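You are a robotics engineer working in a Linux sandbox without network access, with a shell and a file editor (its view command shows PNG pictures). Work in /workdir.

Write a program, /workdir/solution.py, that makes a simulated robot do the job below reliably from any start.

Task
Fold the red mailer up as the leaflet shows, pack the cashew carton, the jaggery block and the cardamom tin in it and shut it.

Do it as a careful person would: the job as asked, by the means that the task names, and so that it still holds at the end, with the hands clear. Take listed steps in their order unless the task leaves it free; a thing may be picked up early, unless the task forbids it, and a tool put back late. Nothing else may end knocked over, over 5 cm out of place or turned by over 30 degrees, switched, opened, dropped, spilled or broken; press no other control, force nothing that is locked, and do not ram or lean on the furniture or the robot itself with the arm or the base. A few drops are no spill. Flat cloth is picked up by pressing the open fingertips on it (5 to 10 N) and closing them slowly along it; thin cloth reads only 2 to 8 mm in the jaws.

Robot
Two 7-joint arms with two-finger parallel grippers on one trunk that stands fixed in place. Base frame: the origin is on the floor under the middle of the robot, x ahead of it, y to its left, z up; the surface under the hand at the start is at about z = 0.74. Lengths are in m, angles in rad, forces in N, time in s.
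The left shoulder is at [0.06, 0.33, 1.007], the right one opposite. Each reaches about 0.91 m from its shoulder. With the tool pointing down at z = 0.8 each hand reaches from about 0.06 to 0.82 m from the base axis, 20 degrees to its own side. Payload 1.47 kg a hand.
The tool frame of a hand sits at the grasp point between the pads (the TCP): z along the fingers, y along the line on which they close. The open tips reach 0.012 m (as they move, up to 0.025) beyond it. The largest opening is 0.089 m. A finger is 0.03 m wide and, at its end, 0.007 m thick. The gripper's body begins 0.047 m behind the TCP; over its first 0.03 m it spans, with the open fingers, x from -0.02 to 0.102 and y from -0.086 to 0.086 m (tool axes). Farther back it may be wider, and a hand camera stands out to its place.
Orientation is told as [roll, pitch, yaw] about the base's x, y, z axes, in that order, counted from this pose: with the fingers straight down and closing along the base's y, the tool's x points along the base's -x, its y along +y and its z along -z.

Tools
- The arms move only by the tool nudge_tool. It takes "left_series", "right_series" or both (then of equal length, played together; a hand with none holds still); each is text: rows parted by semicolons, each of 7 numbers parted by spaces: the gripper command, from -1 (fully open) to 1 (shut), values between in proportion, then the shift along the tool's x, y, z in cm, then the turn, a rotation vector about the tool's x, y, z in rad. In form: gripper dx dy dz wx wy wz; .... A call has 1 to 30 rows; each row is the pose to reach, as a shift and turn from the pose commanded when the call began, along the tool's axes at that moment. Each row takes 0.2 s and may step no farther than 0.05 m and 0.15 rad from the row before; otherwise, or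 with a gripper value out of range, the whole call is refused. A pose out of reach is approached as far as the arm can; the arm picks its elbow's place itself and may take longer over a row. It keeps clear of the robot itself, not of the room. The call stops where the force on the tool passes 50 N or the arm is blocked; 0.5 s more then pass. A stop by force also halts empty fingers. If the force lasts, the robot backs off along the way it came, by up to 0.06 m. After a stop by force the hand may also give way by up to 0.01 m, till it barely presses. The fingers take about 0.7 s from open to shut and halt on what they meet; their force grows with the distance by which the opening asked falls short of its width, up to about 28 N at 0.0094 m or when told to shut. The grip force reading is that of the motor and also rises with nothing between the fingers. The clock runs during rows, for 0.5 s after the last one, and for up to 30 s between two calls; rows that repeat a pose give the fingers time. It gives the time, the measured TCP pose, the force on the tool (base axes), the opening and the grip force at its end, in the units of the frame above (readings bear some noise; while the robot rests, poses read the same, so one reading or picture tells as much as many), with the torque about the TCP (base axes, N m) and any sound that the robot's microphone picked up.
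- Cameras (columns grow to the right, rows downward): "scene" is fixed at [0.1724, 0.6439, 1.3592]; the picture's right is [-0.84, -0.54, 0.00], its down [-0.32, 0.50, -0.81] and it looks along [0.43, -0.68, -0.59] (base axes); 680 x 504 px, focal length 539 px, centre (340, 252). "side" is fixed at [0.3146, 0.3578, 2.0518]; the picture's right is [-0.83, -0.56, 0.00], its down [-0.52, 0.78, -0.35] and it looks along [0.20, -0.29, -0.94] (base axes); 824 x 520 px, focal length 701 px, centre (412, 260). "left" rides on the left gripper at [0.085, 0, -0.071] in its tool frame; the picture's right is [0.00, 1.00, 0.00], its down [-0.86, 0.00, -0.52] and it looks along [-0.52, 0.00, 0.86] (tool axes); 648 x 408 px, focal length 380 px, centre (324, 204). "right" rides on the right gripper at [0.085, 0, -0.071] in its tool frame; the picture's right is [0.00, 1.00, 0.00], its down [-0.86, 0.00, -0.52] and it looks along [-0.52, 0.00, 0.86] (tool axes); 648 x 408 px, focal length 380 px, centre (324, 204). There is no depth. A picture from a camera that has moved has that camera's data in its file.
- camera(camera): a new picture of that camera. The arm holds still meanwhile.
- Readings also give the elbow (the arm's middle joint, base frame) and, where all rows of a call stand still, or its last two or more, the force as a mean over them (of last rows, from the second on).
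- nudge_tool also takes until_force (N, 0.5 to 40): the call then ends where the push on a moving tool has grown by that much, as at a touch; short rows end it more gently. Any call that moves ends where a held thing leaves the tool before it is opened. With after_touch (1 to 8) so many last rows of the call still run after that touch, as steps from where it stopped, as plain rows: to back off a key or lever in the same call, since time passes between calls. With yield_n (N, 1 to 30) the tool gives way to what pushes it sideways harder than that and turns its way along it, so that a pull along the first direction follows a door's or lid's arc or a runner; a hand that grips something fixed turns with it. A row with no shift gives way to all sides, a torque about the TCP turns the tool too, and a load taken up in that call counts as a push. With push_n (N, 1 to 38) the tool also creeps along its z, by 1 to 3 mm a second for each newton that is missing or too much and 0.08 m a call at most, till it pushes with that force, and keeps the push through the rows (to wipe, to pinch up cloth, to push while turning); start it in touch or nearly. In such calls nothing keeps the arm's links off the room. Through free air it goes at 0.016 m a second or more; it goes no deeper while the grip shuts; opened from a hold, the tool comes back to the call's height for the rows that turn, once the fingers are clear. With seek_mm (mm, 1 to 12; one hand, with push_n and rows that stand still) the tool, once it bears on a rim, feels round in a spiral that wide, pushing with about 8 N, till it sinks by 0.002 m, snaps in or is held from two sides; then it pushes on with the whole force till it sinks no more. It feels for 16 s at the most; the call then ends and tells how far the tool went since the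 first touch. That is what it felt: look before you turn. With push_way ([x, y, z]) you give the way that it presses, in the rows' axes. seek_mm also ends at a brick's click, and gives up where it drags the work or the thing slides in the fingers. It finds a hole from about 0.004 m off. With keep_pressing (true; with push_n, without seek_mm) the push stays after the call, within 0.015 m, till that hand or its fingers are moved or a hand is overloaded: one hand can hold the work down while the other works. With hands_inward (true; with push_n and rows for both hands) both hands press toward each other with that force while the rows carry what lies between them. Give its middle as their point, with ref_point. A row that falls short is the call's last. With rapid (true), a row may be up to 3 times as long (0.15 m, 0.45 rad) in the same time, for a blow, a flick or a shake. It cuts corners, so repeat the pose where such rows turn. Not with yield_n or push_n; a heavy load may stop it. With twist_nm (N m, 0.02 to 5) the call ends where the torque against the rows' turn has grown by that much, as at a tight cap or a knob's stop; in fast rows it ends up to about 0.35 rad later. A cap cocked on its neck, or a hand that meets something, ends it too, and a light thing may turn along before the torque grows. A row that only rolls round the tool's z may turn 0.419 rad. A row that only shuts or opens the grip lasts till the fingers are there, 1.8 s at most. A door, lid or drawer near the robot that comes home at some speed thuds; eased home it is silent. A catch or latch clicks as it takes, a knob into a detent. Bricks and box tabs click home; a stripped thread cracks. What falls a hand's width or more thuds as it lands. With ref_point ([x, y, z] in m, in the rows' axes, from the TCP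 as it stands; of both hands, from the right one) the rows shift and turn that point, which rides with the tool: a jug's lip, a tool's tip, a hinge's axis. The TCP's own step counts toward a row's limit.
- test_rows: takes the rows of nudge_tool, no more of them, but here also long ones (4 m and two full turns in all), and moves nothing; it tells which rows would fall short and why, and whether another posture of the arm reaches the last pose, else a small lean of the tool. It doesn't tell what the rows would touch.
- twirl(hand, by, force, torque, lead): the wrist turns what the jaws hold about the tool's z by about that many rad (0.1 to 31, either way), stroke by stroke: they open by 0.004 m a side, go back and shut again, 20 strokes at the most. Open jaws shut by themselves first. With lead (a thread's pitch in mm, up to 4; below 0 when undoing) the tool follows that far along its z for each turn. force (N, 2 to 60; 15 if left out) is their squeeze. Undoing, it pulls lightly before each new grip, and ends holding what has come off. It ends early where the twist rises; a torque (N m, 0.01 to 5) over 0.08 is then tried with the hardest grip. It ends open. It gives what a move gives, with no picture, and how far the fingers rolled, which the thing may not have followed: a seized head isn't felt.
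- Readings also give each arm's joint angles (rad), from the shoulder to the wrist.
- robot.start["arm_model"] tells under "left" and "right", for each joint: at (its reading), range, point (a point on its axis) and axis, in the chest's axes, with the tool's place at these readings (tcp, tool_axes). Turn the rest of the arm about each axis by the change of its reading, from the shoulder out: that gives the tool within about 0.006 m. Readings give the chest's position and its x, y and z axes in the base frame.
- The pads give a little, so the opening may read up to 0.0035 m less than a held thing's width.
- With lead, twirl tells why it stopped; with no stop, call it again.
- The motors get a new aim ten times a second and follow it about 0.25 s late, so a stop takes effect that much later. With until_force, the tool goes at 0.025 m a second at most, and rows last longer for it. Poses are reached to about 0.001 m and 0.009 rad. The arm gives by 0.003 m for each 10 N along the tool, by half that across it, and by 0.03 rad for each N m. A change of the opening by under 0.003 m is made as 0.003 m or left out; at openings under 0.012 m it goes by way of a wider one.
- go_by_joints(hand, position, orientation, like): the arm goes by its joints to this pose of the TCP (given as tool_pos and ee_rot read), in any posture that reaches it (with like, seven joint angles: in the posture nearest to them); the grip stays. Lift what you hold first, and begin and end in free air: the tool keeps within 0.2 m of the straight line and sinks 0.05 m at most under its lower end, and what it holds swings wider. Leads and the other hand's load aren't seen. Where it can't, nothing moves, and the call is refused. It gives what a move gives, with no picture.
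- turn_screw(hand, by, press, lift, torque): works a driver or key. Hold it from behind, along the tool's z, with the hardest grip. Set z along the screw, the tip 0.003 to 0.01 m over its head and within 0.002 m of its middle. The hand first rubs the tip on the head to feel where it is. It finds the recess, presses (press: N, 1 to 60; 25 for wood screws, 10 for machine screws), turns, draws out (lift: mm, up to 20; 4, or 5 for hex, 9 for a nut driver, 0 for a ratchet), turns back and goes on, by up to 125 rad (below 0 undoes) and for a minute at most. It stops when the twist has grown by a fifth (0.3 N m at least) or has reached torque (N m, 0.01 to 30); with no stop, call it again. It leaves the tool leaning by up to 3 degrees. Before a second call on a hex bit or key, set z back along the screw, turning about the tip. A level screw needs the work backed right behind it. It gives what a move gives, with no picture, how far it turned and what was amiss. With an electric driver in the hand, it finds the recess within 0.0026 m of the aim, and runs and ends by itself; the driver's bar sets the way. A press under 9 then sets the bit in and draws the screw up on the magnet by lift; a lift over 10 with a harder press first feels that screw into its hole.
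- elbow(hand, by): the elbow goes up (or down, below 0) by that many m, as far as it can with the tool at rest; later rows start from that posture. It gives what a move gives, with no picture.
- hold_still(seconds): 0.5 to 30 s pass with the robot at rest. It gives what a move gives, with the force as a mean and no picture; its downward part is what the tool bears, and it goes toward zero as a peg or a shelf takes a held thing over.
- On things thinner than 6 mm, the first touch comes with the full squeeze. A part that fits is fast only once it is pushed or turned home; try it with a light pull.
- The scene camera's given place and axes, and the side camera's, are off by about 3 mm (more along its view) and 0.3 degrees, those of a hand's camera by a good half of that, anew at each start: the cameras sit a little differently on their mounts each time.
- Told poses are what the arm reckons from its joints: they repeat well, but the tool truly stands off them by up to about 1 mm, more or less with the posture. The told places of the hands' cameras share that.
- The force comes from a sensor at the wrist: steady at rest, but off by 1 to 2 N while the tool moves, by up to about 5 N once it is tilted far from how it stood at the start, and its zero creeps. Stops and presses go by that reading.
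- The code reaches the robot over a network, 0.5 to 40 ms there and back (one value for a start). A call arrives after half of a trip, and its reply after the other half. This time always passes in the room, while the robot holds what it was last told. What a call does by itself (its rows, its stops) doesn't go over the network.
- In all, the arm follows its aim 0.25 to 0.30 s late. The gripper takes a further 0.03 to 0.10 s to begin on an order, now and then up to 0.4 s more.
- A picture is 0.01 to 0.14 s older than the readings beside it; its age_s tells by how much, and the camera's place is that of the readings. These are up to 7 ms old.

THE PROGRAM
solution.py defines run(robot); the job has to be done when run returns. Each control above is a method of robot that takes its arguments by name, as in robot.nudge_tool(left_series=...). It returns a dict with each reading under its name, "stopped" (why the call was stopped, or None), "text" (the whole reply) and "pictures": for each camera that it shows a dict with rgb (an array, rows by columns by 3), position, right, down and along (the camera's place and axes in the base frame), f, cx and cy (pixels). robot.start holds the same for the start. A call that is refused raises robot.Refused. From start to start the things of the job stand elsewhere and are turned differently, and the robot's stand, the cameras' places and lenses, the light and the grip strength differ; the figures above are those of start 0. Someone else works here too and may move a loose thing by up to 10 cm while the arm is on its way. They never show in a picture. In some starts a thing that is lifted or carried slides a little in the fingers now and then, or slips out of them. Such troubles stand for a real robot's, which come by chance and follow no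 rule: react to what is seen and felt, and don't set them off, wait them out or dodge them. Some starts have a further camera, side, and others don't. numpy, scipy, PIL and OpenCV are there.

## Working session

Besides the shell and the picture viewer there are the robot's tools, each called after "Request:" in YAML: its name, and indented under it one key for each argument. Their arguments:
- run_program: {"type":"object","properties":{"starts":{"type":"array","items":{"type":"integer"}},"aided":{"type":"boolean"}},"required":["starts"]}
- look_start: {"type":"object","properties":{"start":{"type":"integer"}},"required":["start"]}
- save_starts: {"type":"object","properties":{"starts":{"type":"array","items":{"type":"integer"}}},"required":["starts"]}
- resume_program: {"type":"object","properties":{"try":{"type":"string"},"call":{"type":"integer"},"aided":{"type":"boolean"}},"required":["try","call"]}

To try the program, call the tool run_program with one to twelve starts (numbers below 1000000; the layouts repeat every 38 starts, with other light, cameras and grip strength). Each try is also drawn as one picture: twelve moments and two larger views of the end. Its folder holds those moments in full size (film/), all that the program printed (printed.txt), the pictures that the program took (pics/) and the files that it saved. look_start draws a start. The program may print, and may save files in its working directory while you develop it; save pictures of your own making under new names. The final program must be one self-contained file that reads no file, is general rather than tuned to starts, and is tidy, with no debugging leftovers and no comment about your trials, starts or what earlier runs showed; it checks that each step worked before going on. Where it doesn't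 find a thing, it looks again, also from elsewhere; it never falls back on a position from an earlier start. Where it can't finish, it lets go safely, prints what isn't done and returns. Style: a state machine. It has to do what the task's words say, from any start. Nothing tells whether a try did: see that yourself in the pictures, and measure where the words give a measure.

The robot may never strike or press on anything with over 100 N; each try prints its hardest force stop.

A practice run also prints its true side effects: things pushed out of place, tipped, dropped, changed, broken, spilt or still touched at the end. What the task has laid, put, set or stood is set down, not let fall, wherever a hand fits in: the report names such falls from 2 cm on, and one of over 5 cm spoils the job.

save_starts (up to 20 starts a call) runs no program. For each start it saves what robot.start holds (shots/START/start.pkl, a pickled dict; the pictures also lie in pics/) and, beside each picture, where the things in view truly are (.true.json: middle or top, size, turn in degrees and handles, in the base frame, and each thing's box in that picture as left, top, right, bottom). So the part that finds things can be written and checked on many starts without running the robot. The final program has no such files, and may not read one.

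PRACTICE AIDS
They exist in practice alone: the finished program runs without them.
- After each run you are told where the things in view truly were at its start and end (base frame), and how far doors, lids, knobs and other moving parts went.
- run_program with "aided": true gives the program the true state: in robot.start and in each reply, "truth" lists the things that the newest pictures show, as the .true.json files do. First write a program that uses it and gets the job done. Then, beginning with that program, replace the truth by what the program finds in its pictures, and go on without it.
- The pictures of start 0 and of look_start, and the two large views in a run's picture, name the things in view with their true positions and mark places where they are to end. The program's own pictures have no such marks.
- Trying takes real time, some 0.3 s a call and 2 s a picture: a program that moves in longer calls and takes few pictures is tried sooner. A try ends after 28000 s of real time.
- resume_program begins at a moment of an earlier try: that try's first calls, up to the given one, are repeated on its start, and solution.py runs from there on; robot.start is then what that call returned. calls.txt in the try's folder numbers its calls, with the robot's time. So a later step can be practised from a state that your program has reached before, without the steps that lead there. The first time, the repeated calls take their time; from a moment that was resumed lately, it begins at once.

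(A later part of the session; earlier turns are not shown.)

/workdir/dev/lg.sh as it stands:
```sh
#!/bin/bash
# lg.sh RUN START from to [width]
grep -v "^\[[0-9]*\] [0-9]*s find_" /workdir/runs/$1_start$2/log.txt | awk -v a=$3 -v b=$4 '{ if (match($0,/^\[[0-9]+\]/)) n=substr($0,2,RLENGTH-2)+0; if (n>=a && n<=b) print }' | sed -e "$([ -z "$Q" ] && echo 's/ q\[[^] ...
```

Request:
run_program:
  starts: [0,2,9,19]
  aided: true

```text
start 0: the program ran to its end; ended at 772 s after 411 calls; force stops 0; side effects: none; picture: runs/053_start0/film.png
truly, at the start (base frame, m): red mailer middle [0.497, 0.131, 0.741], turned -117.0 degrees; cashew carton middle [0.546, -0.287, 0.758], turned -116.0 degrees; red mailer inside top [0.501, 0.13, 0.743], turned -117.0 degrees; jaggery block middle [0.458, -0.25, 0.758], turned -109.0 degrees; cardamom tin middle [0.633, -0.323, 0.758], turned -113.0 degrees; goods board middle [0.546, -0.287, 0.744], turned -113.0 degrees; red mailer front wall middle [0.415, 0.174, 0.741], turned to 0.0 degrees (shut 90.0, open 0.0); red mailer right outer wall middle [0.44, 0.018, 0.741], turned to -0.0 degrees (shut 90.0, open 0.0); red mailer back wall middle [0.58, 0.089, 0.741], turned to -0.0 degrees (shut 90.0, open 0.0); red mailer right front ear middle [0.363, 0.069, 0.741], turned to -0.0 degrees (shut 90.0, open 0.0); red mailer right back ear middle [0.526, -0.014, 0.741], turned to 0.0 degrees (shut 90.0, open 0.0); red mailer right wall top middle [0.423, -0.015, 0.741], turned to 0.0 degrees (shut 90.0, open 0.0); red mailer left outer wall middle [0.555, 0.245, 0.741], turned to -0.0 degrees (shut 90.0, open 0.0); red mailer left front ear middle [0.469, 0.277, 0.741], turned to -0.0 degrees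 (shut 90.0, open 0.0); red mailer right inner wall middle [0.406, -0.048, 0.741], turned to 0.0 degrees (shut 90.0, open 0.0); red mailer left back ear middle [0.632, 0.193, 0.741], turned to 0.0 degrees (shut 90.0, open 0.0)
truly, at the end (base frame, m): red mailer left wall top middle [0.551, 0.172, 0.81], turned to 79.1 degrees (shut 90.0, open 0.0); red mailer left lid wing middle [0.553, 0.165, 0.782], turned to 89.1 degrees (shut 90.0, open 0.0); red mailer left outer wall middle [0.551, 0.176, 0.776], turned to 89.7 degrees (shut 90.0, open 0.0); red mailer left inner wall middle [0.552, 0.169, 0.777], turned to 100.2 degrees (shut 90.0, open 0.0); red mailer left front ear middle [0.518, 0.169, 0.775], turned to 89.5 degrees (shut 90.0, open 0.0); red mailer right wall top middle [0.567, -0.007, 0.81], turned to 86.5 degrees (shut 90.0, open 0.0); red mailer lid middle [0.56, 0.083, 0.807], turned to 91.2 degrees (shut 90.0, open 0.0); red mailer right front ear middle [0.535, -0.01, 0.775], turned to 89.5 degrees (shut 90.0, open 0.0); red mailer right lid wing middle [0.568, 0.001, 0.782], turned to 89.0 degrees (shut 90.0, open 0.0); red mailer right inner wall middle [0.567, -0.004, 0.776], turned to 93.0 degrees (shut 90.0, open 0.0); red mailer right outer wall middle [0.568, -0.011, 0.776], turned to 89.6 degrees (shut 90.0, open 0.0); red mailer tuck flap middle [0.503, 0.077, 0.774], turned to 88.4 degrees (shut 90.0, open 0.0); red mailer front wall middle [0.5, 0.077, 0.775], turned to 89.2 degrees (shut 90.0, open 0.0); red mailer back wall middle [0.617, 0.088, 0.776], turned to 91.1 degrees (shut 90.0, open 0.0); goods board middle [0.546, -0.287, 0.744], turned -113.0 degrees; blue napkin middle [0.693, 0.519, 0.754], its own corners [[0.714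, 0.549, 0.741], [0.768, 0.497, 0.742], [0.74, 0.467, 0.749], [0.601, 0.601, 0.741]], 33% lying open
truly, parts that move: red mailer front wall turns from 90 (shut) to 0 (open) degrees: 0 at the start, 0 to 138.3 on the way, 89.2 at the end; red mailer right outer wall turns from 90 (shut) to 0 (open) degrees: -0 at the start, -0.3 to 90.5 on the way, 89.6 at the end; red mailer back wall turns from 90 (shut) to 0 (open) degrees: -0 at the start, -0 to 91.1 on the way, 91.1 at the end; red mailer right front ear turns from 90 (shut) to 0 (open) degrees: -0 at the start, -7 to 153.8 on the way, 89.5 at the end; red mailer right back ear turns from 90 (shut) to 0 (open) degrees: 0 at the start, -7.9 to 150.9 on the way, 89.5 at the end; red mailer right wall top turns from 90 (shut) to 0 (open) degrees: 0 at the start, -2.6 to 90.5 on the way, 86.5 at the end; red mailer left outer wall turns from 90 (shut) to 0 (open) degrees: -0 at the start, -0 to 90.5 on the way, 89.7 at the end; red mailer left front ear turns from 90 (shut) to 0 (open) degrees: -0 at the start, -7 to 151.6 on the way, 89.5 at the end
The mailer is folded, packed and shut.
end F=89 B=91 lfe=90 lO=90 lT=79 lI=100 rfe=90 rO=90 rT=86 rW=89 rI=93 L=91 rbe=90 lbe=90 K=88 lW=89

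start 2: the program ran to its end; ended at 1200 s after 684 calls; force stops 0; side effects: none; picture: runs/053_start2/film.png
truly, at the start (base frame, m): red mailer middle [0.579, 0.258, 0.741], turned -121.0 degrees; cashew carton middle [0.736, -0.127, 0.758], turned 66.0 degrees; red mailer inside top [0.583, 0.256, 0.743], turned -121.0 degrees; jaggery block middle [0.824, -0.161, 0.758], turned 73.0 degrees; cardamom tin middle [0.647, -0.094, 0.758], turned 69.0 degrees; folded red t-shirt middle [0.662, -0.519, 0.771], turned -89.0 degrees; folded teal t-shirt middle [0.665, -0.515, 0.75], turned -91.0 degrees; red mailer right front ear middle [0.441, 0.206, 0.741], turned to -0.0 degrees (shut 90.0, open 0.0); red mailer front wall middle [0.5, 0.306, 0.741], turned to 0.0 degrees (shut 90.0, open 0.0); red mailer right outer wall middle [0.513, 0.149, 0.741], turned to -0.0 degrees (shut 90.0, open 0.0); red mailer right wall top middle [0.494, 0.117, 0.741], turned to 0.0 degrees (shut 90.0, open 0.0); red mailer right inner wall middle [0.475, 0.086, 0.741], turned to 0.0 degrees (shut 90.0, open 0.0); red mailer left front ear middle [0.561, 0.405, 0.741], turned to -0.0 degrees (shut 90.0, open 0.0); red mailer right back ear middle [0.598, 0.111, 0.741], turned to 0.0 degrees (shut 90.0, open 0.0); red mailer back wall middle [0.659, 0.21, 0.741], turned to -0.0 degrees (shut 90.0, open 0.0); red mailer left outer wall middle [0.645, 0.367, 0.741], turned to -0.0 degrees (shut 90.0, open 0.0)
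truly, at the end (base frame, m): red mailer middle [0.512, 0.201, 0.741], turned -86.0 degrees; cashew carton middle [0.741, -0.13, 0.758], turned 71.0 degrees; red mailer inside top [0.516, 0.201, 0.743], turned -86.0 degrees; jaggery block middle [0.826, -0.158, 0.758], turned 73.0 degrees; cardamom tin middle [0.65, -0.092, 0.758], turned 69.0 degrees; red mailer right lid wing middle [0.581, 0.098, 0.867], turned to -0.1 degrees (shut 90.0, open 0.0); red mailer left lid wing middle [0.566, 0.312, 0.867], turned to -0.3 degrees (shut 90.0, open 0.0); red mailer right wall top middle [0.518, 0.111, 0.809], turned to 90.9 degrees (shut 90.0, open 0.0); red mailer left wall top middle [0.505, 0.291, 0.81], turned to 89.8 degrees (shut 90.0, open 0.0); red mailer right inner wall middle [0.518, 0.115, 0.776], turned to 88.5 degrees (shut 90.0, open 0.0); red mailer left outer wall middle [0.505, 0.294, 0.776], turned to 89.6 degrees (shut 90.0, open 0.0); red mailer right back ear middle [0.551, 0.113, 0.775], turned to 89.5 degrees (shut 90.0, open 0.0); red mailer left inner wall middle [0.506, 0.287, 0.776], turned to 89.6 degrees (shut 90.0, open 0.0); red mailer lid middle [0.574, 0.205, 0.867], turned to -1.4 degrees (shut 90.0, open 0.0); red mailer tuck flap middle [0.577, 0.205, 0.955], turned to -0.5 degrees (shut 90.0, open 0.0); red mailer front wall middle [0.453, 0.197, 0.775], turned to 90.8 degrees (shut 90.0, open 0.0)
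truly, parts that move: red mailer right front ear turns from 90 (shut) to 0 (open) degrees: -0 at the start, -6.9 to 152.6 on the way, 89.5 at the end; red mailer front wall turns from 90 (shut) to 0 (open) degrees: 0 at the start, 0 to 138.3 on the way, 90.8 at the end; red mailer right outer wall turns from 90 (shut) to 0 (open) degrees: -0 at the start, -0.1 to 90.5 on the way, 89.6 at the end; red mailer right wall top turns from 90 (shut) to 0 (open) degrees: 0 at the start, -2.7 to 93.7 on the way, 90.9 at the end; red mailer right inner wall turns from 90 (shut) to 0 (open) degrees: 0 at the start, 0 to 140.9 on the way, 88.5 at the end; red mailer left front ear turns from 90 (shut) to 0 (open) degrees: -0 at the start, -6.9 to 152.1 on the way, 89.5 at the end; red mailer right back ear turns from 90 (shut) to 0 (open) degrees: 0 at the start, -5.3 to 149.2 on the way, 89.5 at the end; red mailer back wall turns from 90 (shut) to 0 (open) degrees: -0 at the start, -0 to 89.2 on the way, 89.2 at the end
pack: the cashew carton lies too far away
pack: the cashew carton lies too far away
pack: the cashew carton lies too far away
pack: the cashew carton lies too far away
pack: the cashew carton lies too far away
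pack: the cashew carton lies too far away
pack: the cashew carton lies too far away
pack: the cashew carton lies too far away
pack: the cashew carton lies too far away
pack: the cashew carton lies too far away
Not done: the goods are not all packed and the mailer is not shut
end F=91 B=89 lfe=90 lO=90 rfe=90 rbe=90 rO=89 rT=91 rI=88 rW=-0 lT=90 L=-1 lbe=90 lI=90 lW=-0 K=-0

start 9: the program ran to its end; ended at 855 s after 458 calls; force stops 0; side effects: none; picture: runs/053_start9/film.png
truly, at the start (base frame, m): red mailer middle [0.394, 0.206, 0.741], turned -105.0 degrees; cashew carton middle [0.575, -0.175, 0.758], turned -96.0 degrees; red mailer inside top [0.398, 0.205, 0.743], turned -105.0 degrees; jaggery block middle [0.48, -0.17, 0.758], turned -89.0 degrees; cardamom tin middle [0.67, -0.181, 0.758], turned -93.0 degrees; goods board middle [0.575, -0.175, 0.744], turned -93.0 degrees; red mailer back wall middle [0.484, 0.183, 0.741], turned to -0.0 degrees (shut 90.0, open 0.0); red mailer right outer wall middle [0.362, 0.083, 0.741], turned to -0.0 degrees (shut 90.0, open 0.0); red mailer front wall middle [0.304, 0.229, 0.741], turned to 0.0 degrees (shut 90.0, open 0.0); red mailer right back ear middle [0.453, 0.071, 0.741], turned to 0.0 degrees (shut 90.0, open 0.0); red mailer left back ear middle [0.512, 0.296, 0.741], turned to 0.0 degrees (shut 90.0, open 0.0); red mailer left outer wall middle [0.426, 0.33, 0.741], turned to -0.0 degrees (shut 90.0, open 0.0); red mailer lid middle [0.572, 0.16, 0.741], turned to -0.0 degrees (shut 90.0, open 0.0); red mailer right inner wall middle [0.343, 0.011, 0.741], turned to 0.0 degrees (shut 90.0, open 0.0); red mailer right wall top middle [0.352, 0.047, 0.741], turned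 to 0.0 degrees (shut 90.0, open 0.0); red mailer right front ear middle [0.276, 0.117, 0.741], turned to -0.0 degrees (shut 90.0, open 0.0)
truly, at the end (base frame, m): red mailer middle [0.551, 0.129, 0.741], turned -87.0 degrees; red mailer left wall top middle [0.546, 0.219, 0.81], turned to 84.7 degrees (shut 90.0, open 0.0); red mailer left lid wing middle [0.547, 0.212, 0.782], turned to 89.1 degrees (shut 90.0, open 0.0); red mailer left outer wall middle [0.545, 0.223, 0.776], turned to 89.6 degrees (shut 90.0, open 0.0); red mailer left inner wall middle [0.546, 0.216, 0.777], turned to 94.6 degrees (shut 90.0, open 0.0); red mailer left front ear middle [0.513, 0.217, 0.775], turned to 89.5 degrees (shut 90.0, open 0.0); red mailer right wall top middle [0.556, 0.039, 0.81], turned to 85.0 degrees (shut 90.0, open 0.0); red mailer lid middle [0.551, 0.129, 0.807], turned to 91.2 degrees (shut 90.0, open 0.0); red mailer right front ear middle [0.523, 0.037, 0.775], turned to 89.5 degrees (shut 90.0, open 0.0); red mailer right lid wing middle [0.557, 0.047, 0.782], turned to 89.1 degrees (shut 90.0, open 0.0); red mailer right inner wall middle [0.556, 0.043, 0.777], turned to 94.3 degrees (shut 90.0, open 0.0); red mailer right outer wall middle [0.557, 0.036, 0.776], turned to 89.6 degrees (shut 90.0, open 0.0); red mailer tuck flap middle [0.495, 0.126, 0.774], turned to 88.4 degrees (shut 90.0, open 0.0); red mailer front wall middle [0.492, 0.126, 0.775], turned to 89.1 degrees (shut 90.0, open 0.0); red mailer back wall middle [0.609, 0.133, 0.776], turned to 91.1 degrees (shut 90.0, open 0.0); goods board middle [0.584, -0.175, 0.744], turned -94.0 degrees
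truly, parts that move: red mailer back wall turns from 90 (shut) to 0 (open) degrees: -0 at the start, -0 to 91.1 on the way, 91.1 at the end; red mailer right outer wall turns from 90 (shut) to 0 (open) degrees: -0 at the start, -0.3 to 90.5 on the way, 89.6 at the end; red mailer front wall turns from 90 (shut) to 0 (open) degrees: 0 at the start, 0 to 138 on the way, 89.1 at the end; red mailer right back ear turns from 90 (shut) to 0 (open) degrees: 0 at the start, -8.4 to 149.5 on the way, 89.5 at the end; red mailer left back ear turns from 90 (shut) to 0 (open) degrees: 0 at the start, -8.4 to 150.3 on the way, 89.5 at the end; red mailer left outer wall turns from 90 (shut) to 0 (open) degrees: -0 at the start, -0 to 90.4 on the way, 89.6 at the end; red mailer lid turns from 90 (shut) to 0 (open) degrees: -0 at the start, -5.1 to 91.2 on the way, 91.2 at the end; red mailer right inner wall turns from 90 (shut) to 0 (open) degrees: 0 at the start, 0 to 140.7 on the way, 94.3 at the end
raise_back: the edge is not where it was seen
The mailer is folded, packed and shut.
end F=89 B=91 lfe=90 lbe=90 lO=90 lT=85 rfe=90 rbe=90 rO=90 rT=85 L=91 rI=94 rW=89 lI=95 lW=89 K=88

start 19: the program ran to its end; ended at 1176 s after 667 calls; force stops 0; side effects: none; picture: runs/053_start19/film.png
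truly, at the start (base frame, m): red mailer middle [0.563, 0.185, 0.741], turned -89.0 degrees; cashew carton middle [0.741, -0.207, 0.758], turned -87.0 degrees; red mailer inside top [0.567, 0.185, 0.743], turned -89.0 degrees; jaggery block middle [0.647, -0.216, 0.758], turned -80.0 degrees; cardamom tin middle [0.836, -0.197, 0.758], turned -84.0 degrees; red mailer left outer wall middle [0.56, 0.313, 0.741], turned to -0.0 degrees (shut 90.0, open 0.0); red mailer back wall middle [0.656, 0.188, 0.741], turned to -0.0 degrees (shut 90.0, open 0.0); red mailer left back ear middle [0.651, 0.304, 0.741], turned to 0.0 degrees (shut 90.0, open 0.0); red mailer left wall top middle [0.559, 0.35, 0.741], turned to 0.0 degrees (shut 90.0, open 0.0); red mailer front wall middle [0.47, 0.183, 0.741], turned to 0.0 degrees (shut 90.0, open 0.0); red mailer left front ear middle [0.468, 0.299, 0.741], turned to -0.0 degrees (shut 90.0, open 0.0); red mailer left inner wall middle [0.558, 0.387, 0.741], turned to 0.0 degrees (shut 90.0, open 0.0); red mailer left lid wing middle [0.745, 0.297, 0.741], turned to 0.0 degrees (shut 90.0, open 0.0); red mailer right outer wall middle [0.566, 0.058, 0.741], turned to -0.0 degrees (shut 90.0, open 0.0); red mailer lid middle [0.747, 0.19, 0.741], turned to -0.0 degrees (shut 90.0, open 0.0); red mailer right back ear middle [0.657, 0.071, 0.741], turned to 0.0 degrees (shut 90.0, open 0.0)
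truly, at the end (base frame, m): red mailer middle [0.509, 0.081, 0.741], turned -86.0 degrees; cashew carton middle [0.748, -0.206, 0.758], turned -87.0 degrees; red mailer inside top [0.513, 0.081, 0.743], turned -86.0 degrees; jaggery block middle [0.65, -0.216, 0.758], turned -80.0 degrees; cardamom tin middle [0.839, -0.197, 0.758], turned -84.0 degrees; red mailer right lid wing middle [0.579, -0.022, 0.867], turned to 0.0 degrees (shut 90.0, open 0.0); red mailer left lid wing middle [0.564, 0.192, 0.867], turned to -0.3 degrees (shut 90.0, open 0.0); red mailer right wall top middle [0.516, -0.009, 0.81], turned to 85.9 degrees (shut 90.0, open 0.0); red mailer left wall top middle [0.503, 0.171, 0.81], turned to 83.6 degrees (shut 90.0, open 0.0); red mailer right front ear middle [0.484, -0.011, 0.774], turned to 89.5 degrees (shut 90.0, open 0.0); red mailer right outer wall middle [0.516, -0.012, 0.776], turned to 89.6 degrees (shut 90.0, open 0.0); red mailer right inner wall middle [0.516, -0.005, 0.777], turned to 93.5 degrees (shut 90.0, open 0.0); red mailer left outer wall middle [0.502, 0.174, 0.776], turned to 89.6 degrees (shut 90.0, open 0.0); red mailer left inner wall middle [0.503, 0.167, 0.777], turned to 95.7 degrees (shut 90.0, open 0.0); red mailer right back ear middle [0.549, -0.007, 0.775], turned to 89.5 degrees (shut 90.0, open 0.0); red mailer lid middle [0.571, 0.085, 0.867], turned to -1.3 degrees (shut 90.0, open 0.0)
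truly, parts that move: red mailer left outer wall turns from 90 (shut) to 0 (open) degrees: -0 at the start, -0 to 90.4 on the way, 89.6 at the end; red mailer back wall turns from 90 (shut) to 0 (open) degrees: -0 at the start, -0 to 89.2 on the way, 89.2 at the end; red mailer left back ear turns from 90 (shut) to 0 (open) degrees: 0 at the start, -7.3 to 149.3 on the way, 89.5 at the end; red mailer left wall top turns from 90 (shut) to 0 (open) degrees: 0 at the start, -2.9 to 83.6 on the way, 83.6 at the end; red mailer front wall turns from 90 (shut) to 0 (open) degrees: 0 at the start, 0 to 137 on the way, 90.9 at the end; red mailer left front ear turns from 90 (shut) to 0 (open) degrees: -0 at the start, -4.6 to 153.3 on the way, 89.5 at the end; red mailer left inner wall turns from 90 (shut) to 0 (open) degrees: 0 at the start, 0 to 140.6 on the way, 95.7 at the end; red mailer left lid wing turns from 90 (shut) to 0 (open) degrees: 0 at the start, -0.3 to 11.7 on the way, -0.3 at the end
  return _methods._mean(a, axis=axis, dtype=dtype,
  ret = um.true_divide(
pack: the cashew carton is out of reach
pack: the cashew carton lies too far away
pack: the cashew carton lies too far away
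pack: the cashew carton lies too far away
pack: the cashew carton lies too far away
pack: the cashew carton lies too far away
pack: the cashew carton lies too far away
pack: the cashew carton lies too far away
pack: the cashew carton lies too far away
pack: the cashew carton lies too far away
Not done: the goods are not all packed and the mailer is not shut
end F=90 B=89 lfe=90 lO=90 lT=84 lI=96 rfe=90 rO=90 rT=86 lbe=90 rI=94 L=-1 rbe=90 rW=0 lW=-0 K=-0
```

View /workdir/runs/053_start0/film.png

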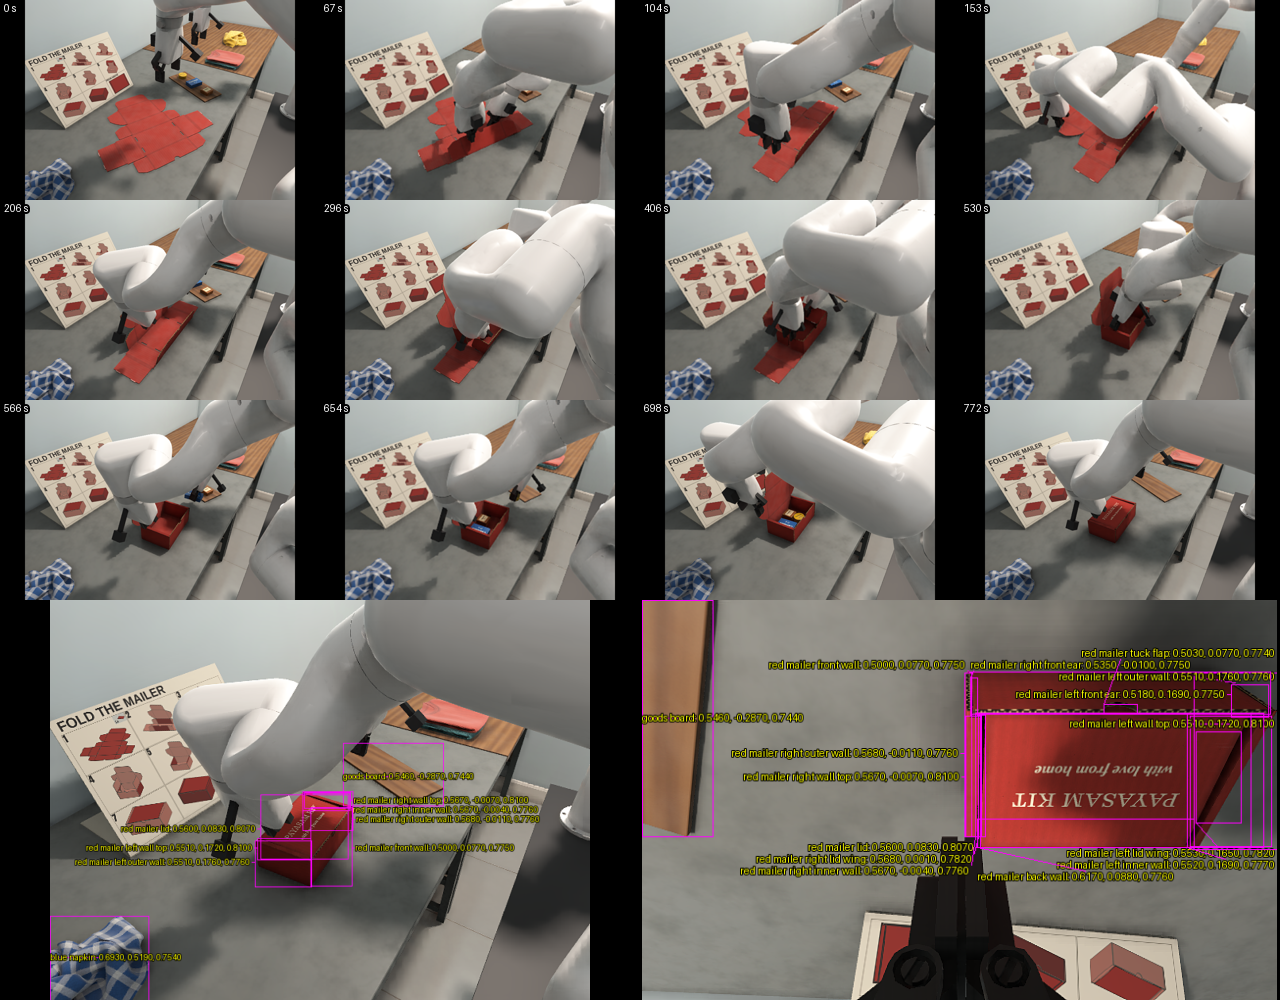

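```bash
cd /workdir; for s in 0 9; do echo == $s; grep -E "^  look|^  good|^## " runs/053_start$s/log.txt | cut -c1-130; done
```

```text
== 0
## >> survey [0] 0s
  look2 s427 at[-132 499 -27] d[-62.9 -56. -27. ] F-1 B1 L-0 e[-0.7 1.1 -0.1]
  good2 cas [349.8 238.2 11.8] 182 e[ 1.4 6. -6.2]
  good2 jag [358.2 137.9 18.5] 189 e[0.2 0.8 0.5]
  good2 car [343.2 328.8 18. ] 96 e[0.6 2.7 0. ]
## >> raise_front [6] 4s
  look8 s408 at[-133 498 -27] d[-0.6 -1.1 0.1] F-0 B1 L-1 e[-1.2 -0.1 0. ]
  look16 s303 at[-133 498 -27] d[-0. 0.1 0. ] F-0 B1 L-1 e[-1. -0.1 0.1]
  look34 s412 at[-132 498 -27] d[ 0.3 0.4 -0.1] F83 B0 L-1 e[-0.9 0.2 0. ]
## >> square_up [38] 83s
## >> raise_back [44] 102s
  look48 s439 at[-110 499 0] d[ 0.4 0.8 -0.4] F83 B1 L-2 e[-1. 0.8 -0. ]
  look56 s326 at[-109 499 0] d[0.3 0.1 0.1] F81 B1 L-2 e[-0.7 0.3 0. ]
  look69 s315 at[-109 499 0] d[-0.1 -0.6 0.5] F81 B5 L-2 e[-0.4 0.6 0.2]
  look83 s285 at[-109 498 1] d[ 0. -0.8 0.4] F81 B26 L-2 e[-0.8 0.8 0. ]
  look98 s362 at[-110 497 1] d[-0.4 -1. 0.2] F81 B82 L-1 e[-0.8 0.8 0.2]
## >> fold_left_ears [102] 206s
  look117 s276 at[-110 497 1] d[-0.7 -0. -0.1] F76 B74 L-0 lbe84 lfe85 e[-1.4 0.8 -0.4]
## >> fold_right_ears [123] 255s
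  look139 s285 at[-110 497 1] d[0.4 0.2 0.1] F75 B75 L-1 rbe85 rfe87 e[-1.1 0.8 -0.1]
## >> raise_right_wall [143] 296s
  look158 s247 at[-110 497 1] d[ 0.4 0.1 -0.1] F75 B75 L-0 rO41 rI40 e[-0.3 0.2 -0.1]
  look165 s355 at[-110 498 1] d[-0.2 0.5 0. ] F75 B75 L-1 e[-0.6 0.6 0.2]
## >> close_right_wall [169] 344s
  look210 s332 at[-111 497 0] d[-1.3 -0.2 -1.1] F92 B88 L-2 rO88 e[-0.8 0.3 0.2]
## >> slide_over [214] 452s
  look221 s219 at[-81 497 4] d[-1.3 -0.5 0. ] F90 B89 L-2 e[-0.3 -0.3 -0.1]
## >> close_left_wall [225] 471s
  look239 s239 at[-82 497 4] d[-0.9 0.8 0.1] F90 B89 L-2 lO36 lI42 e[-1.2 0.5 0. ]
  look255 s299 at[-81 497 4] d[ 0.8 -0.9 0.2] F89 B90 L-2 lO88 e[-0.4 -0.3 0. ]
## >> pack [259] 531s
  good266 cas [370.5 23.2 11.8] 151 e[-0.7 1.6 -6.2]
  good269 cas [376. 20.2 11.8] 151 e[ 5. -1. -6.2]
  look276 s243 at[-81 497 4] d[ 0.3 0.7 -0.1] F93/90 B90 L-3 e[-0.2 0.4 -0.1]
  look287 s266 at[-82 497 4] d[-0.8 -0.2 -0.2] F92 B91 L-3 e[-1. -0.1 0.1]
  good292 cas [-34.3 14.8 11.8] 91 e[-2.2 2.5 -1.2]
## >> pack [293] 587s
  good299 jag [327.9 -61.3 18.5] 68 e[-0.5 1.2 0.5]
  good302 jag [327.9 -61.2 18.5] 158 e[-0.5 1.2 0.5]
  look309 s241 at[-81 498 4] d[0.9 0.8 0.2] F93 B91 L-3 e[-0.1 0.7 0.2]
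  look320 s255 at[-82 497 4] d[-0.7 -0.8 -0.3] F92 B91 L-3 e[-0.8 -0.1 0. ]
  good325 jag [32. 31.3 11.8] -1 e[-1.1 1.6 -1.2]
## >> pack [326] 625s
  good334 car [412.2 109.4 18. ] 47 e[-1.1 1.7 0. ]
  good337 car [412.4 110. 18. ] 24 e[-1. 2.2 0. ]
  look344 s241 at[-81 498 4] d[0.6 0.6 0.4] F93 B91 L-3 e[-0.3 0.5 0.3]
  look355 s248 at[-82 497 4] d[-0.7 -0.8 -0.2] F92 B91 L-3 e[-1. -0.6 0.1]
  good360 car [34.4 -8.3 11.4] -4 e[-0.1 5.1 -1.7]
## >> pack [361] 673s
## >> slide_away [361] 673s
## >> fold_wings [367] 685s
  look373 s155 at[-84 564 5] d[-1.8 -0.5 0.8] F94/90 B91 L-2 e[-0.6 0.1 0.2]
## >> crease_tuck [381] 714s
  look395 s185 at[-84 565 5] d[-0.5 1.2 0.3] F92 B90 L37 K53 e[-0.1 1.4 0.3]
## >> shut_lid [399] 748s
  look407 s289 at[-83 559 5] d[ 0.5 -6.4 -0. ] F89 B90 L88/91 e[-0.7 -0.3 -0.1]
## The mailer is folded, packed and shut.
## end F=89 B=91 lfe=90 lO=90 lT=79 lI=100 rfe=90 rO=90 rT=86 rW=89 rI=93 L=91 rbe=90 lbe=90 K=88 lW=89
== 9
## >> survey [0] 0s
  look2 s362 at[-206 393 -15] d[-118.7 -161.7 -14.6] F0 B1 L-0 e[ 0.4 -0.3 0.1]
  good2 cas [322.2 275.9 11.8] 188 e[ 0.7 4.2 -6.2]
  good2 jag [342.4 177.6 18.5] 195 e[ 0.4 -1. 0.5]
  good2 car [305.6 364.9 18. ] 109 e[ 1.1 -0.5 0. ]
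## >> raise_front [6] 3s
  look8 s321 at[-206 393 -15] d[-0.4 -0.5 0.1] F0 B1 L-1 e[ 0. -0.7 0.1]
  look16 s296 at[-206 393 -15] d[ 0. -0.1 0. ] F0 B1 L-1 e[ 0. -0.9 0.1]
  look34 s373 at[-206 394 -15] d[ 0.3 1.1 -0.2] F83 B0 L-1 e[ 0.4 -0.2 -0.1]
## >> square_up [38] 83s
## >> raise_back [44] 101s
  look48 s415 at[-180 481 0] d[-0.4 0.7 -0. ] F83 B1 L-1 e[-0.4 -0.3 -0. ]
  look56 s331 at[-181 481 0] d[-0.2 0. -0. ] F82 B1 L-1 e[-0.5 -0.2 -0.1]
## raise_back: the edge is not where it was seen
  look78 s485 at[-168 456 3] d[ 11.5 -25.7 3. ] F81 B0 L-1 b-1 e[ 0.2 -0.6 0.1]
## >> raise_back [82] 159s
  look86 s437 at[-168 456 3] d[-0.3 0.1 0. ] F81 B1 L-2 e[-0. -0.4 0.1]
  look94 s339 at[-168 456 3] d[-0.1 0. -0. ] F82 B1 L-2 e[-0.1 -0.4 0.1]
  look107 s337 at[-168 455 3] d[-0.2 -0.5 0.4] F82 B7 L-3 e[-0.3 -0.5 0. ]
  look121 s305 at[-168 455 4] d[-0.1 -0.7 0.3] F82 B28 L-2 e[-0.3 -0.4 -0.1]
  look136 s368 at[-168 454 4] d[-0. -0.8 0.3] F81 B83 L-1 e[-0.3 -0.2 0.2]
## >> fold_left_ears [140] 275s
  look156 s298 at[-169 454 4] d[-0.3 0.2 0.1] F77 B75 L-1 lbe83/87 lfe86 e[-0.6 -0.1 -0.1]
## >> fold_right_ears [162] 333s
  look178 s279 at[-168 455 4] d[0.6 0.6 0.4] F74 B76 L-1 rbe84 rfe88 e[0.2 0.1 0.2]
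## >> raise_right_wall [182] 376s
  look197 s223 at[-168 454 4] d[-0.1 -0.1 -0.2] F73 B76 L-1 rO41/80 rI51/42 e[0.8 0.1 0.3]
  look204 s277 at[-168 455 4] d[-0. 0.7 -0. ] F73 B76 L-2 e[-0.2 0.9 0.2]
## >> close_right_wall [208] 422s
  look253 s315 at[-169 455 2] d[-0.5 -0.1 -1.7] F93 B89 L-3 rO86/90 e[-0.1 0. 0.4]
## >> slide_over [257] 534s
  look264 s193 at[-129 455 4] d[ 0.6 -0.5 -0.2] F90 B91 L-4 e[ 0.7 -0.3 0. ]
## >> close_left_wall [268] 554s
  look282 s238 at[-130 454 4] d[-1. -0.4 0.4] F90 B90 L-3 lO36 lI43 e[-0.3 0.1 0.1]
  look298 s276 at[-130 453 4] d[ 0.7 -0.9 0.1] F90 B90 L-2 lO88 e[ 0.4 -0.7 0.1]
## >> pack [302] 614s
  good309 cas [313.9 100.3 11.8] 169 e[ 0.8 2.3 -6.2]
  good312 cas [318.9 97.8 11.8] 169 e[ 6. 0.2 -6.2]
  look319 s224 at[-130 455 4] d[-0.1 1.8 -0.1] F92 B91 L-4 e[ 0.3 1.1 -0. ]
  look330 s244 at[-130 455 4] d[-0.6 -0.2 -0.1] F92 B91 L-3 e[-0.1 -0.2 -0.1]
  good335 cas [-32.3 12.1 11.8] 91 e[-0.5 1.5 -1.2]
## >> pack [336] 668s
  good342 jag [301.4 15.2 18.5] -4 e[-0.9 1.2 0.5]
  good345 jag [301.5 15.3 18.5] -4 e[-0.8 1.3 0.5]
  look352 s223 at[-130 456 4] d[0.3 1.1 0.1] F93 B91 L-4 e[-0.1 0.9 -0. ]
  look363 s225 at[-130 455 4] d[-0.2 -1. -0.1] F92 B91 L-3 e[-0.1 -0. -0.1]
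  good368 jag [34. 32.7 11.8] -1 e[-0.8 2.1 -1.2]
## >> pack [369] 708s
  good375 car [326.6 203.5 18. ] 53 e[-0.5 1.9 0. ]
  good378 car [327.1 204. 18. ] 97 e[-0.1 2.4 0. ]
  look385 s225 at[-130 456 4] d[0.3 0.9 0.1] F92 B91 L-4 e[-0. 0.9 0. ]
  look396 s234 at[-130 455 4] d[-0.3 -1. -0.1] F92 B91 L-3 e[-0.1 -0.1 -0.1]
  good401 car None
  good404 car [ 32.2 -14.6 11.4] 35 e[-2.1 -0.2 -1.7]
## >> pack [408] 753s
## >> slide_away [408] 753s
## >> fold_wings [414] 766s
  look420 s167 at[-131 563 5] d[-0.6 -1.9 0.3] F89 B90 L-2 e[ 0.1 -1.9 0.2]
## >> crease_tuck [428] 797s
  look442 s230 at[-131 563 4] d[-0.1 -0.2 -0.1] F93 B90 L37 K54 e[ 0.2 -0.2 -0. ]
## >> shut_lid [446] 831s
  look454 s250 at[-129 551 4] d[ 0.6 -12.2 -0.7] F90 B90 L86/91 e[-0.1 -0.3 0.1]
## The mailer is folded, packed and shut.
## end F=89 B=91 lfe=90 lbe=90 lO=90 lT=85 rfe=90 rbe=90 rO=90 rT=85 L=91 rI=94 rW=89 lI=95 lW=89 K=88
```

```bash
cd /workdir; dev/lg.sh 053 9 52 78 200; echo; dev/lg.sh 053 0 176 208 150
```

```text
[52] 111s views<views side m[0 1 0]
  look48 s415 at[-180 481 0] d[-0.4 0.7 -0. ] F83 B1 L-1 e[-0.4 -0.3 -0. ]
[53] 117s hold_base<raise_back r[24.3 -2.3 36.3][90 22 0] F[0.4 0.5 0.2] w30.0
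[54] 118s hold_down<hold_base r[26. -3.4 11.4][90 22 0] F[0.6 0.4 -0.2] w30.0
[55] 119s touch<hold_down r[26.2 -3.3 9.2][90 22 0] F[0.4 0.6 0.1] w30.0 TOUCH
[56] 121s push<hold_down r[25.9 -3.4 8.5][90 23 -1] F[3.6 -2.2 26.8] w32.0
[57] 121s views<views left
[58] 121s views<views right
[59] 121s views<views scene
[60] 121s views<views side
  look56 s331 at[-181 481 0] d[-0.2 0. -0. ] F82 B1 L-1 e[-0.5 -0.2 -0.1]
[61] 127s raise_back l[108.3 249.9 118.2][290 0 1] F[-0.7 0. 0.1] w0.0 m[1 0 0]
[62] 128s stroke<raise_back l[108.9 241.3 14.6][290 0 0] F[-0.1 0. 0.3] w0.0
[63] 129s stroke<raise_back l[108.3 241.7 6.4][290 0 -1] F[-0.2 0.1 0.] w0.0
[64] 130s touch<stroke l[108.5 242.1 -0.1][290 0 0] F[-0.1 0.3 1.6] w0.0 TOUCH
[65] 131s stroke<raise_back l[108.3 239.3 -0.3][290 0 -1] F[-0.1 2. 3.6] w0.0
[66] 133s push<stroke l[108. 233.1 -0.3][290 0 -1] F[0. 2.9 3.6] w0.0
## raise_back: the edge is not where it was seen
[67] 135s let_up<let_go r[27.8 -5.6 15.7][90 23 -1] F[0.5 0.4 -0.3] w30.7 LEFTTOOL m[5 -10 1]
[68] 136s let_up<let_go r[26. -4.2 24.8][90 23 -1] F[0.5 0.5 -0.3] w30.7 m[6 -12 1]
[69] 138s release<let_go r[43.5 -4.7 66.1][90 23 -1] F[0.6 0.4 -0.5] w50.5 m[6 -12 1]
[70] 139s let_go r[43.9 -4.7 149.6][90 23 -1] F[0.7 0.5 -0.6] w50.8 m[6 -12 1]
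[71] 142s let_go r[224.4 -38.9 151.][90 23 -1] F[0.2 0.5 -0.3] w50.8 m[7 -12 2]
[72] 143s let_up<let_go l[108.6 204. 15.][290 0 0] F[-0.1 -0.2 -0.1] w0.0 m[13 -25 3]
[73] 144s release<let_go l[108.8 203.1 59.3][290 0 0] F[-0. -0.3 -0.2] w20.1 m[13 -25 3]
[74] 146s let_go l[108.6 203.5 150.5][290 0 0] F[0.1 -0.3 -0.1] w20.1 m[13 -25 3]
[75] 149s let_go l[224.1 -40.8 149.6][290 0 0] F[-0.1 -0.2 -0.3] w20.1 m[13 -24 3] F=78
[76] 153s rearrange<take_stock l[109.6 -101.3 270.3][180 0 0] F[-0.1 0.1 -0.2] w20.1 m[13 -25 3]
[77] 155s rearrange<take_stock r[470.3 -100. 269.9][180 0 0] F[-0.3 -0.1 0.1] w50.8 m[13 -25 3]
[78] 159s take_stock l[129.4 -19.7 289.4][270 0 0] F[-0.1 0. 0.1] w0.0 r[130.7 -20.3 291.][270 0 0] F[-0.1 -0.1 0.1] w0.0 m[13 -25 3]

[176] 357s push<draw l[89.8 2.2 67.][270 0 0] F[0.1 0.3 5.3] w73.3 m[0 -1 0] F=78 B=78
[177] 369s draw<close_right_wall l[89.8 2.1 62.8][270 0 0] F[0.4 0.3 5.7] w48.4 m[0 -1 0] F=85 B=84 L=-3
[178] 370s push<draw l[89.6 2.8 62.5][270 0 -1] F[0.8 0.2 7.2] w48.8 m[0 -1 0]
[179] 376s roll_wall<close_right_wall r[78. 13.1 63.1][0 0 -20] F[-0.3 -0.3 1.2] w69.1 m[1 -1 0] rO=90 rT=11 rI=100 rbe=90
[180] 406s draw<roll_wall l[89.3 2.3 56.7][270 0 0] F[1.1 -0.4 8.2] w26.5 m[1 -1 0] F=92 B=88
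[181] 408s push<draw l[89.3 2.3 56.7][270 0 0] F[0. -0.1 8.2] w26.5 m[1 -1 0]
[182] 410s roll_wall<close_right_wall r[77. 12.5 19.8][0 0 -20] F[-1.6 -1.1 2.2] w39.6 m[1 -1 0] rI=139
[183] 412s roll_wall<close_right_wall r[78.2 12.5 19.][0 -1 -20] F[-1.7 -2. 7.9] w35.3 m[1 -1 0]
[184] 413s roll_wall<close_right_wall r[82.5 12.3 18.6][0 -1 -20] F[-0.1 -2.1 6.5] w25.9 m[1 -1 0] rT=28 rI=134
[185] 414s roll_wall<close_right_wall r[88.6 12.6 17.5][0 -1 -20] F[-1.1 -1.8 6.] w14.4 m[1 -1 0] rT=47 rI=127
[186] 416s roll_wall<close_right_wall r[91. 12.9 16.9][0 0 -20] F[0.9 -2.3 5.9] w9.2 m[1 -1 0] rT=57 rI=122
[187] 417s press_tabs<roll_wall r[90.9 13.1 16.4][0 0 -20] F[2.6 -1.7 18.8] w9.2 m[1 -1 0] rT=60
[188] 418s press_tabs<roll_wall r[90.9 13.1 16.][0 0 -20] F[2.7 -2.7 24.9] w9.2 m[1 -1 0] rT=63 rI=117
[189] 420s press_tabs<roll_wall r[90.9 13.1 15.3][0 0 -20] F[1.9 -0.7 29.3] w9.2 m[1 -1 0] rT=68 rI=112
[190] 421s press_tabs<roll_wall r[89.9 11.8 13.7][0 1 -19] F[3.5 -0.8 35.4] w11.2 m[1 -1 0] rI=109
[191] 423s press_tabs<roll_wall r[90.4 11.7 13.6][0 0 -19] F[2.7 0.6 35.1] w10.4 m[1 -1 0]
[192] 424s press_tabs<roll_wall r[89.7 11.8 13.6][0 1 -19] F[3.4 -0.1 38.2] w11.5 m[1 -1 0]
[193] 425s press_tabs<roll_wall r[90.4 11.7 13.6][0 0 -19] F[4.1 -0.6 38.9] w10.4 m[1 -1 0]
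[194] 426s press_tabs<roll_wall r[90.5 11.4 13.4][0 0 -18] F[2.6 1.6 36.2] w9.5 m[0 -2 0]
[195] 428s press_tabs<roll_wall r[89.2 11.5 13.6][0 2 -19] F[4.5 -2. 38.9] w13.1 m[1 -3 0] rI=107
[196] 429s press_tabs<roll_wall r[89.2 11.6 13.6][0 2 -19] F[5.7 -1.8 40.7] w12.8 m[1 -3 0]
[197] 432s press_tabs<roll_wall r[90. 12.1 13.8][0 1 -19] F[6.1 -1.6 39.9] w11.2 m[1 -3 0]
[198] 434s press_tabs<roll_wall r[91. 11.9 14.2][0 0 -19] F[3.1 -1.7 13.5] w9.2 m[1 -3 0] rI=111
[199] 436s press_tabs<roll_wall r[90.9 12.1 14.1][0 1 -19] F[5.6 -1.2 37.] w9.5 m[1 -3 0]
[200] 438s press_tabs<roll_wall r[88.5 12. 13.9][-1 2 -19] F[4. -1.7 33.5] w14.8 m[1 -3 0] rfe=91 rI=105
[201] 439s press_tabs<roll_wall r[88.5 12. 13.9][0 2 -19] F[4.9 -2.2 35.8] w14.4 m[1 -3 0]
[202] 440s press_tabs<roll_wall r[88.6 12. 13.9][0 2 -19] F[5.9 -2. 39.2] w14.4 m[1 -3 0]
[203] 441s press_tabs<roll_wall r[88.7 11.9 13.8][0 2 -19] F[5.9 -1.5 38.8] w14.0 m[1 -3 0]
[204] 443s press_tabs<roll_wall r[91.2 11.8 13.2][0 0 -19] F[4.8 -1.3 36.] w9.5 m[1 -3 0] rT=79 rI=102
[205] 444s press_tabs<roll_wall r[88.9 11.6 11.6][0 1 -19] F[3.4 0.2 35.5] w13.7 !!heard: click, click m[1 -3 0] rT=90 rI=90
[206] 446s roll_wall<close_right_wall r[89.1 13.1 17.8][0 0 -20] F[0.5 -0.4 -0.1] w13.7 m[1 -3 0]
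[207] 448s roll_wall<close_right_wall r[89.3 -6.8 102.8][0 0 -20] F[-0.2 -0.2 -0.2] w35.6 m[1 -3 0]
[208] 449s close_right_wall r[159.5 -70.2 200.1][0 0 -8] F[0.2 -0.4 -0.2] w0.0 m[1 -2 0] L=-6
```

```bash
cd /workdir && for s in 2 19; do echo == $s; n=$(grep -m1 ">> pack" runs/053_start$s/log.txt | sed 's/.*\[\([0-9]*\)\].*/\1/'); dev/lg.sh 053 $s $n $((n+42)) 170 | grep -v " views<"; done
```

```text
== 2
  look252 s278 at[-201 511 4] d[ 0.3 -0.8 0.1] F89 B90 L-2 lO88 e[ 0.2 -0.4 -0. ]
## >> pack [256] 523s
[257] 530s park<pack r[223.3 -40.7 150.3][0 0 -8] F[-0.4 0. 0.9] w0.0
[258] 531s park<pack r[224.2 -40.4 149.5][0 0 0] F[0. 0.2 1.1] w88.8 m[0 1 0]
[259] 532s park<pack l[224.6 -39.8 149.][0 0 -8] F[0.1 0.5 0.1] w0.0
[260] 537s park<pack l[224.8 -39.9 149.2][147 0 -4] F[-0.1 0.4 -0.1] w0.0
[261] 540s park<pack l[225.4 -39.9 148.6][270 0 0] F[0.1 0.3 0.4] w0.0
[262] 542s pack l[170.1 -14.9 169.1][270 22 0] F[-0.3 0.7 -0.1] w0.0
[263] 544s travel<locate r[342.4 245.2 120.5][0 2 -13] F[-0. -0.2 0.7] w88.8 m[0 1 0]
  good263 cas None
[265] 546s travel<locate r[341.5 169.9 271.3][0 1 -6] F[0. 0.1 1.1] w88.8 m[0 1 0]
  good265 cas [341.8 201.7 18.5] 152 e[-0.9 0.2 0.5]
[270] 551s travel<pick r[347.1 199.7 112.5][118 3 -1] F[0.2 0.2 0.7] w73.6 m[0 1 0]
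[271] 552s pick<pack r[344.3 201.1 62.6][118 3 -1] F[0. 0.2 0.9] w73.6 m[0 1 0]
  good271 cas [343.1 201.8 18.5] 152 e[0.4 0.4 0.5]
[273] 553s pick<pack r[344. 201.1 39.7][118 3 -1] F[0.2 0.2 1.1] w73.6 m[0 1 0]
[274] 554s pick<pack r[342.8 202.2 17.8][118 3 -1] F[0.1 0.2 1.2] w73.6 m[0 1 0]
[275] 556s pick<pack r[342.8 202.2 17.3][118 3 -1] F[-0.1 0.1 0.8] w53.6 m[0 1 0]
[276] 557s pick<pack r[342.7 202.3 18.][118 3 -1] F[0. 0. 0.5] w47.3 m[0 1 0]
[277] 558s bring_nearer<pack r[344. 204.7 53.8][118 3 -1] F[0.4 0.2 0.3] w47.3 m[0 1 0]
[278] 559s set_down<bring_nearer r[343.9 205.2 44.9][118 2 -1] F[0.1 0.1 0.6] w47.3 m[0 1 0]
[279] 561s set_down<bring_nearer r[344.3 205. 16.7][118 2 -1] F[0.1 0.1 1.5] w47.3 TOUCH m[0 1 0]
[280] 562s set_down<bring_nearer r[344.3 204.9 17.2][118 2 -1] F[0.3 0.3 0.6] w47.3 m[0 1 0]
[281] 563s set_down<bring_nearer r[344.2 204.9 16.9][118 2 -1] F[0. 0.1 0.9] w56.4 m[0 1 0]
[282] 564s set_down<bring_nearer r[348.6 203. 117.4][118 3 -1] F[0.1 0.1 1.] w56.4 m[0 1 0]
[283] 568s travel<locate r[343.1 239.8 120.6][0 2 -12] F[0.4 -0.5 1.1] w88.8 m[0 1 0]
  good283 cas [342.8 208.3 11.8] 152 e[-1.3 3.9 -6.2]
[285] 572s travel<pick r[351.6 203.6 106.][118 5 -3] F[0.2 0.1 0.9] w72.7 m[0 1 0]
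[286] 573s pick<pack r[347.7 205.9 56.7][117 5 -3] F[0.1 -0.1 1.] w72.7 m[0 1 0]
  good286 cas [344.9 205.3 18.5] 152 e[1. 1. 0.5]
[288] 574s pick<pack r[344.5 206.5 32.8][117 5 -3] F[-0.1 -0.3 0.7] w72.7 m[0 1 0]
[289] 576s pick<pack r[343.1 208.3 11.5][117 5 -3] F[0.2 -0.2 0.8] w72.7 m[0 1 0]
[290] 577s pick<pack r[343. 208.4 11.4][117 5 -3] F[0.1 -0.1 0.9] w54.0 m[0 1 0]
[291] 578s pick<pack r[342.7 208.6 12.6][117 5 -3] F[0.1 -0.2 0.7] w47.3 m[0 1 0]
## pack: the cashew carton lies too far away
[292] 579s release<let_go r[347.4 205.6 56.1][117 5 -3] F[0.2 -0. 0.6] w67.2 m[0 1 0]
[293] 581s let_go r[347.4 205.9 150.8][117 6 -5] F[0.1 -0. 0.5] w67.2 m[0 1 0]
[294] 583s let_go r[225. -40.4 151.2][118 5 -3] F[0.1 -0.1 0.9] w67.2
[295] 584s release<let_go l[187.3 -15.3 210.3][270 22 0] F[-0.2 0.9 0.] w19.9
[296] 585s let_go l[187.1 -15.2 210.7][270 22 0] F[-0.4 0.9 0.3] w19.9
[297] 586s let_go l[225.1 -39.9 149.7][270 22 0] F[-0.8 0.9 0.3] w19.9
[298] 589s rearrange<take_stock l[97.8 -124.3 269.6][176 0 0] F[-0. 0.4 0.1] w19.9 m[0 1 0]
== 19
  look257 s325 at[-81 509 4] d[ 0.9 -0.3 0.3] F89 B90 L-2 lO88 e[0.3 0.1 0.3]
## >> pack [261] 538s
[262] 545s park<pack r[224.1 -39.6 150.][0 0 -9] F[-0.7 -0.8 -0.5] w0.0
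[263] 546s park<pack r[223.9 -40.3 150.8][0 0 -1] F[-0.7 -0.3 -0.6] w88.9
[264] 548s park<pack l[224.1 -38.9 149.9][0 0 -8] F[0.4 0.1 0.4] w0.0
[265] 552s park<pack l[224.1 -39.2 150.1][146 0 -3] F[0.1 -0.5 0.1] w0.0
[266] 556s park<pack l[225.3 -39.3 149.9][270 0 0] F[0.4 0. 0.] w0.0
[267] 557s pack l[169.9 -14.1 170.5][270 22 0] F[0.3 -0.4 0.1] w0.0
[268] 559s travel<locate r[300.9 256.6 122.1][0 1 -10] F[-0.8 -0.3 0.1] w88.9
  good268 cas [299.9 223.9 11.8] -0 e[-3.9 12.2 -6.2]
## pack: the cashew carton is out of reach
[270] 561s release<let_go r[302.3 247.9 165.7][0 1 -10] F[-0.6 -0.7 -0.6] w88.9
[271] 562s let_go r[301.9 248. 166.2][0 1 -11] F[-0.7 -0.5 -0.5] w88.9
[272] 564s let_go r[225.7 -41.4 147.8][0 1 -11] F[-0.2 -0.4 -0.4] w88.9
[273] 566s release<let_go l[186.6 -14.4 212.6][270 22 0] F[0.2 -0.1 0.] w20.1
[274] 566s let_go l[186.3 -14.4 212.3][270 22 0] F[0.2 -0.1 0.1] w20.1
[275] 567s let_go l[224.6 -40.5 149.1][270 22 0] F[0.1 -0.4 0.2] w20.1
[276] 569s rearrange<take_stock l[218.4 -113.7 270.3][176 0 0] F[0.5 0. 0.2] w20.1
[277] 573s rearrange<take_stock r[359.9 -154.2 269.8][184 0 0] F[-0.6 -0.2 -0.5] w88.9
[278] 577s take_stock l[131.1 -11. 289.7][266 0 0] F[0.2 -0.5 -0.1] w0.0 r[129.5 -29.7 291.1][274 0 0] F[-0.6 -0.5 -0.4] w0.0
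  look278 s308 at[-81 509 4] d[-0.1 0.2 -0.1] F93/90 B91 L-3 e[ 0.2 -0.1 -0.2]
## >> pack [282] 577s
[283] 583s park<pack r[225. -40.7 150.7][274 0 0] F[-0.6 -0.4 -0.5] w0.0
[284] 588s park<pack r[225.2 -40. 150.9][129 0 0] F[-0.5 -0.4 -0.3] w47.5
[285] 592s park<pack r[225.5 -39.9 150.5][0 0 0] F[-0.7 -0.5 -0.6] w88.9
[286] 594s park<pack l[224.9 -40.4 150.1][266 0 0] F[-0.2 -0. 0.3] w0.0
[287] 594s park<pack l[225.1 -40.9 149.6][270 0 0] F[0.4 -0.1 0.1] w0.0
[288] 596s pack l[170. -15.4 169.9][270 22 0] F[0. -0.5 0.1] w0.0
[289] 599s travel<locate r[300.2 259. 121.5][0 1 -11] F[-0.7 -0.5 -0.8] w88.9
  good289 cas None
[291] 600s travel<locate r[299.8 183.9 270.7][0 1 -4] F[-0.9 -0.5 -1.] w88.9
  good291 cas [301.7 216.9 11.8] -1 e[-1.2 4.8 -6.2]
[296] 604s travel<pick r[302.5 216.5 107.4][91 0 0] F[-0.4 -0.8 -0.8] w74.1
[297] 605s pick<pack r[302.9 216.7 58.8][91 0 0] F[-0.6 -0.5 -0.3] w74.1
  good297 cas [306. 214.6 11.8] -1 e[ 3.3 2.7 -6.2]
[299] 607s pick<pack r[300.9 217.6 32.][91 0 0] F[-0.8 -0.8 -0.7] w74.1
[300] 609s pick<pack r[300.4 217.1 10.4][91 0 0] F[-0.9 -0.1 -0.3] w74.1
[301] 610s pick<pack r[300.7 217.3 10.4][91 0 0] F[-0.7 -0.5 -0.5] w54.0
[302] 611s pick<pack r[301. 217. 10.3][91 0 0] F[-0.7 -0.4 -0.5] w47.1
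[303] 612s bring_nearer<pack r[301.2 215.9 54.8][91 0 0] F[-0.8 -0.2 -1.] w47.1
```

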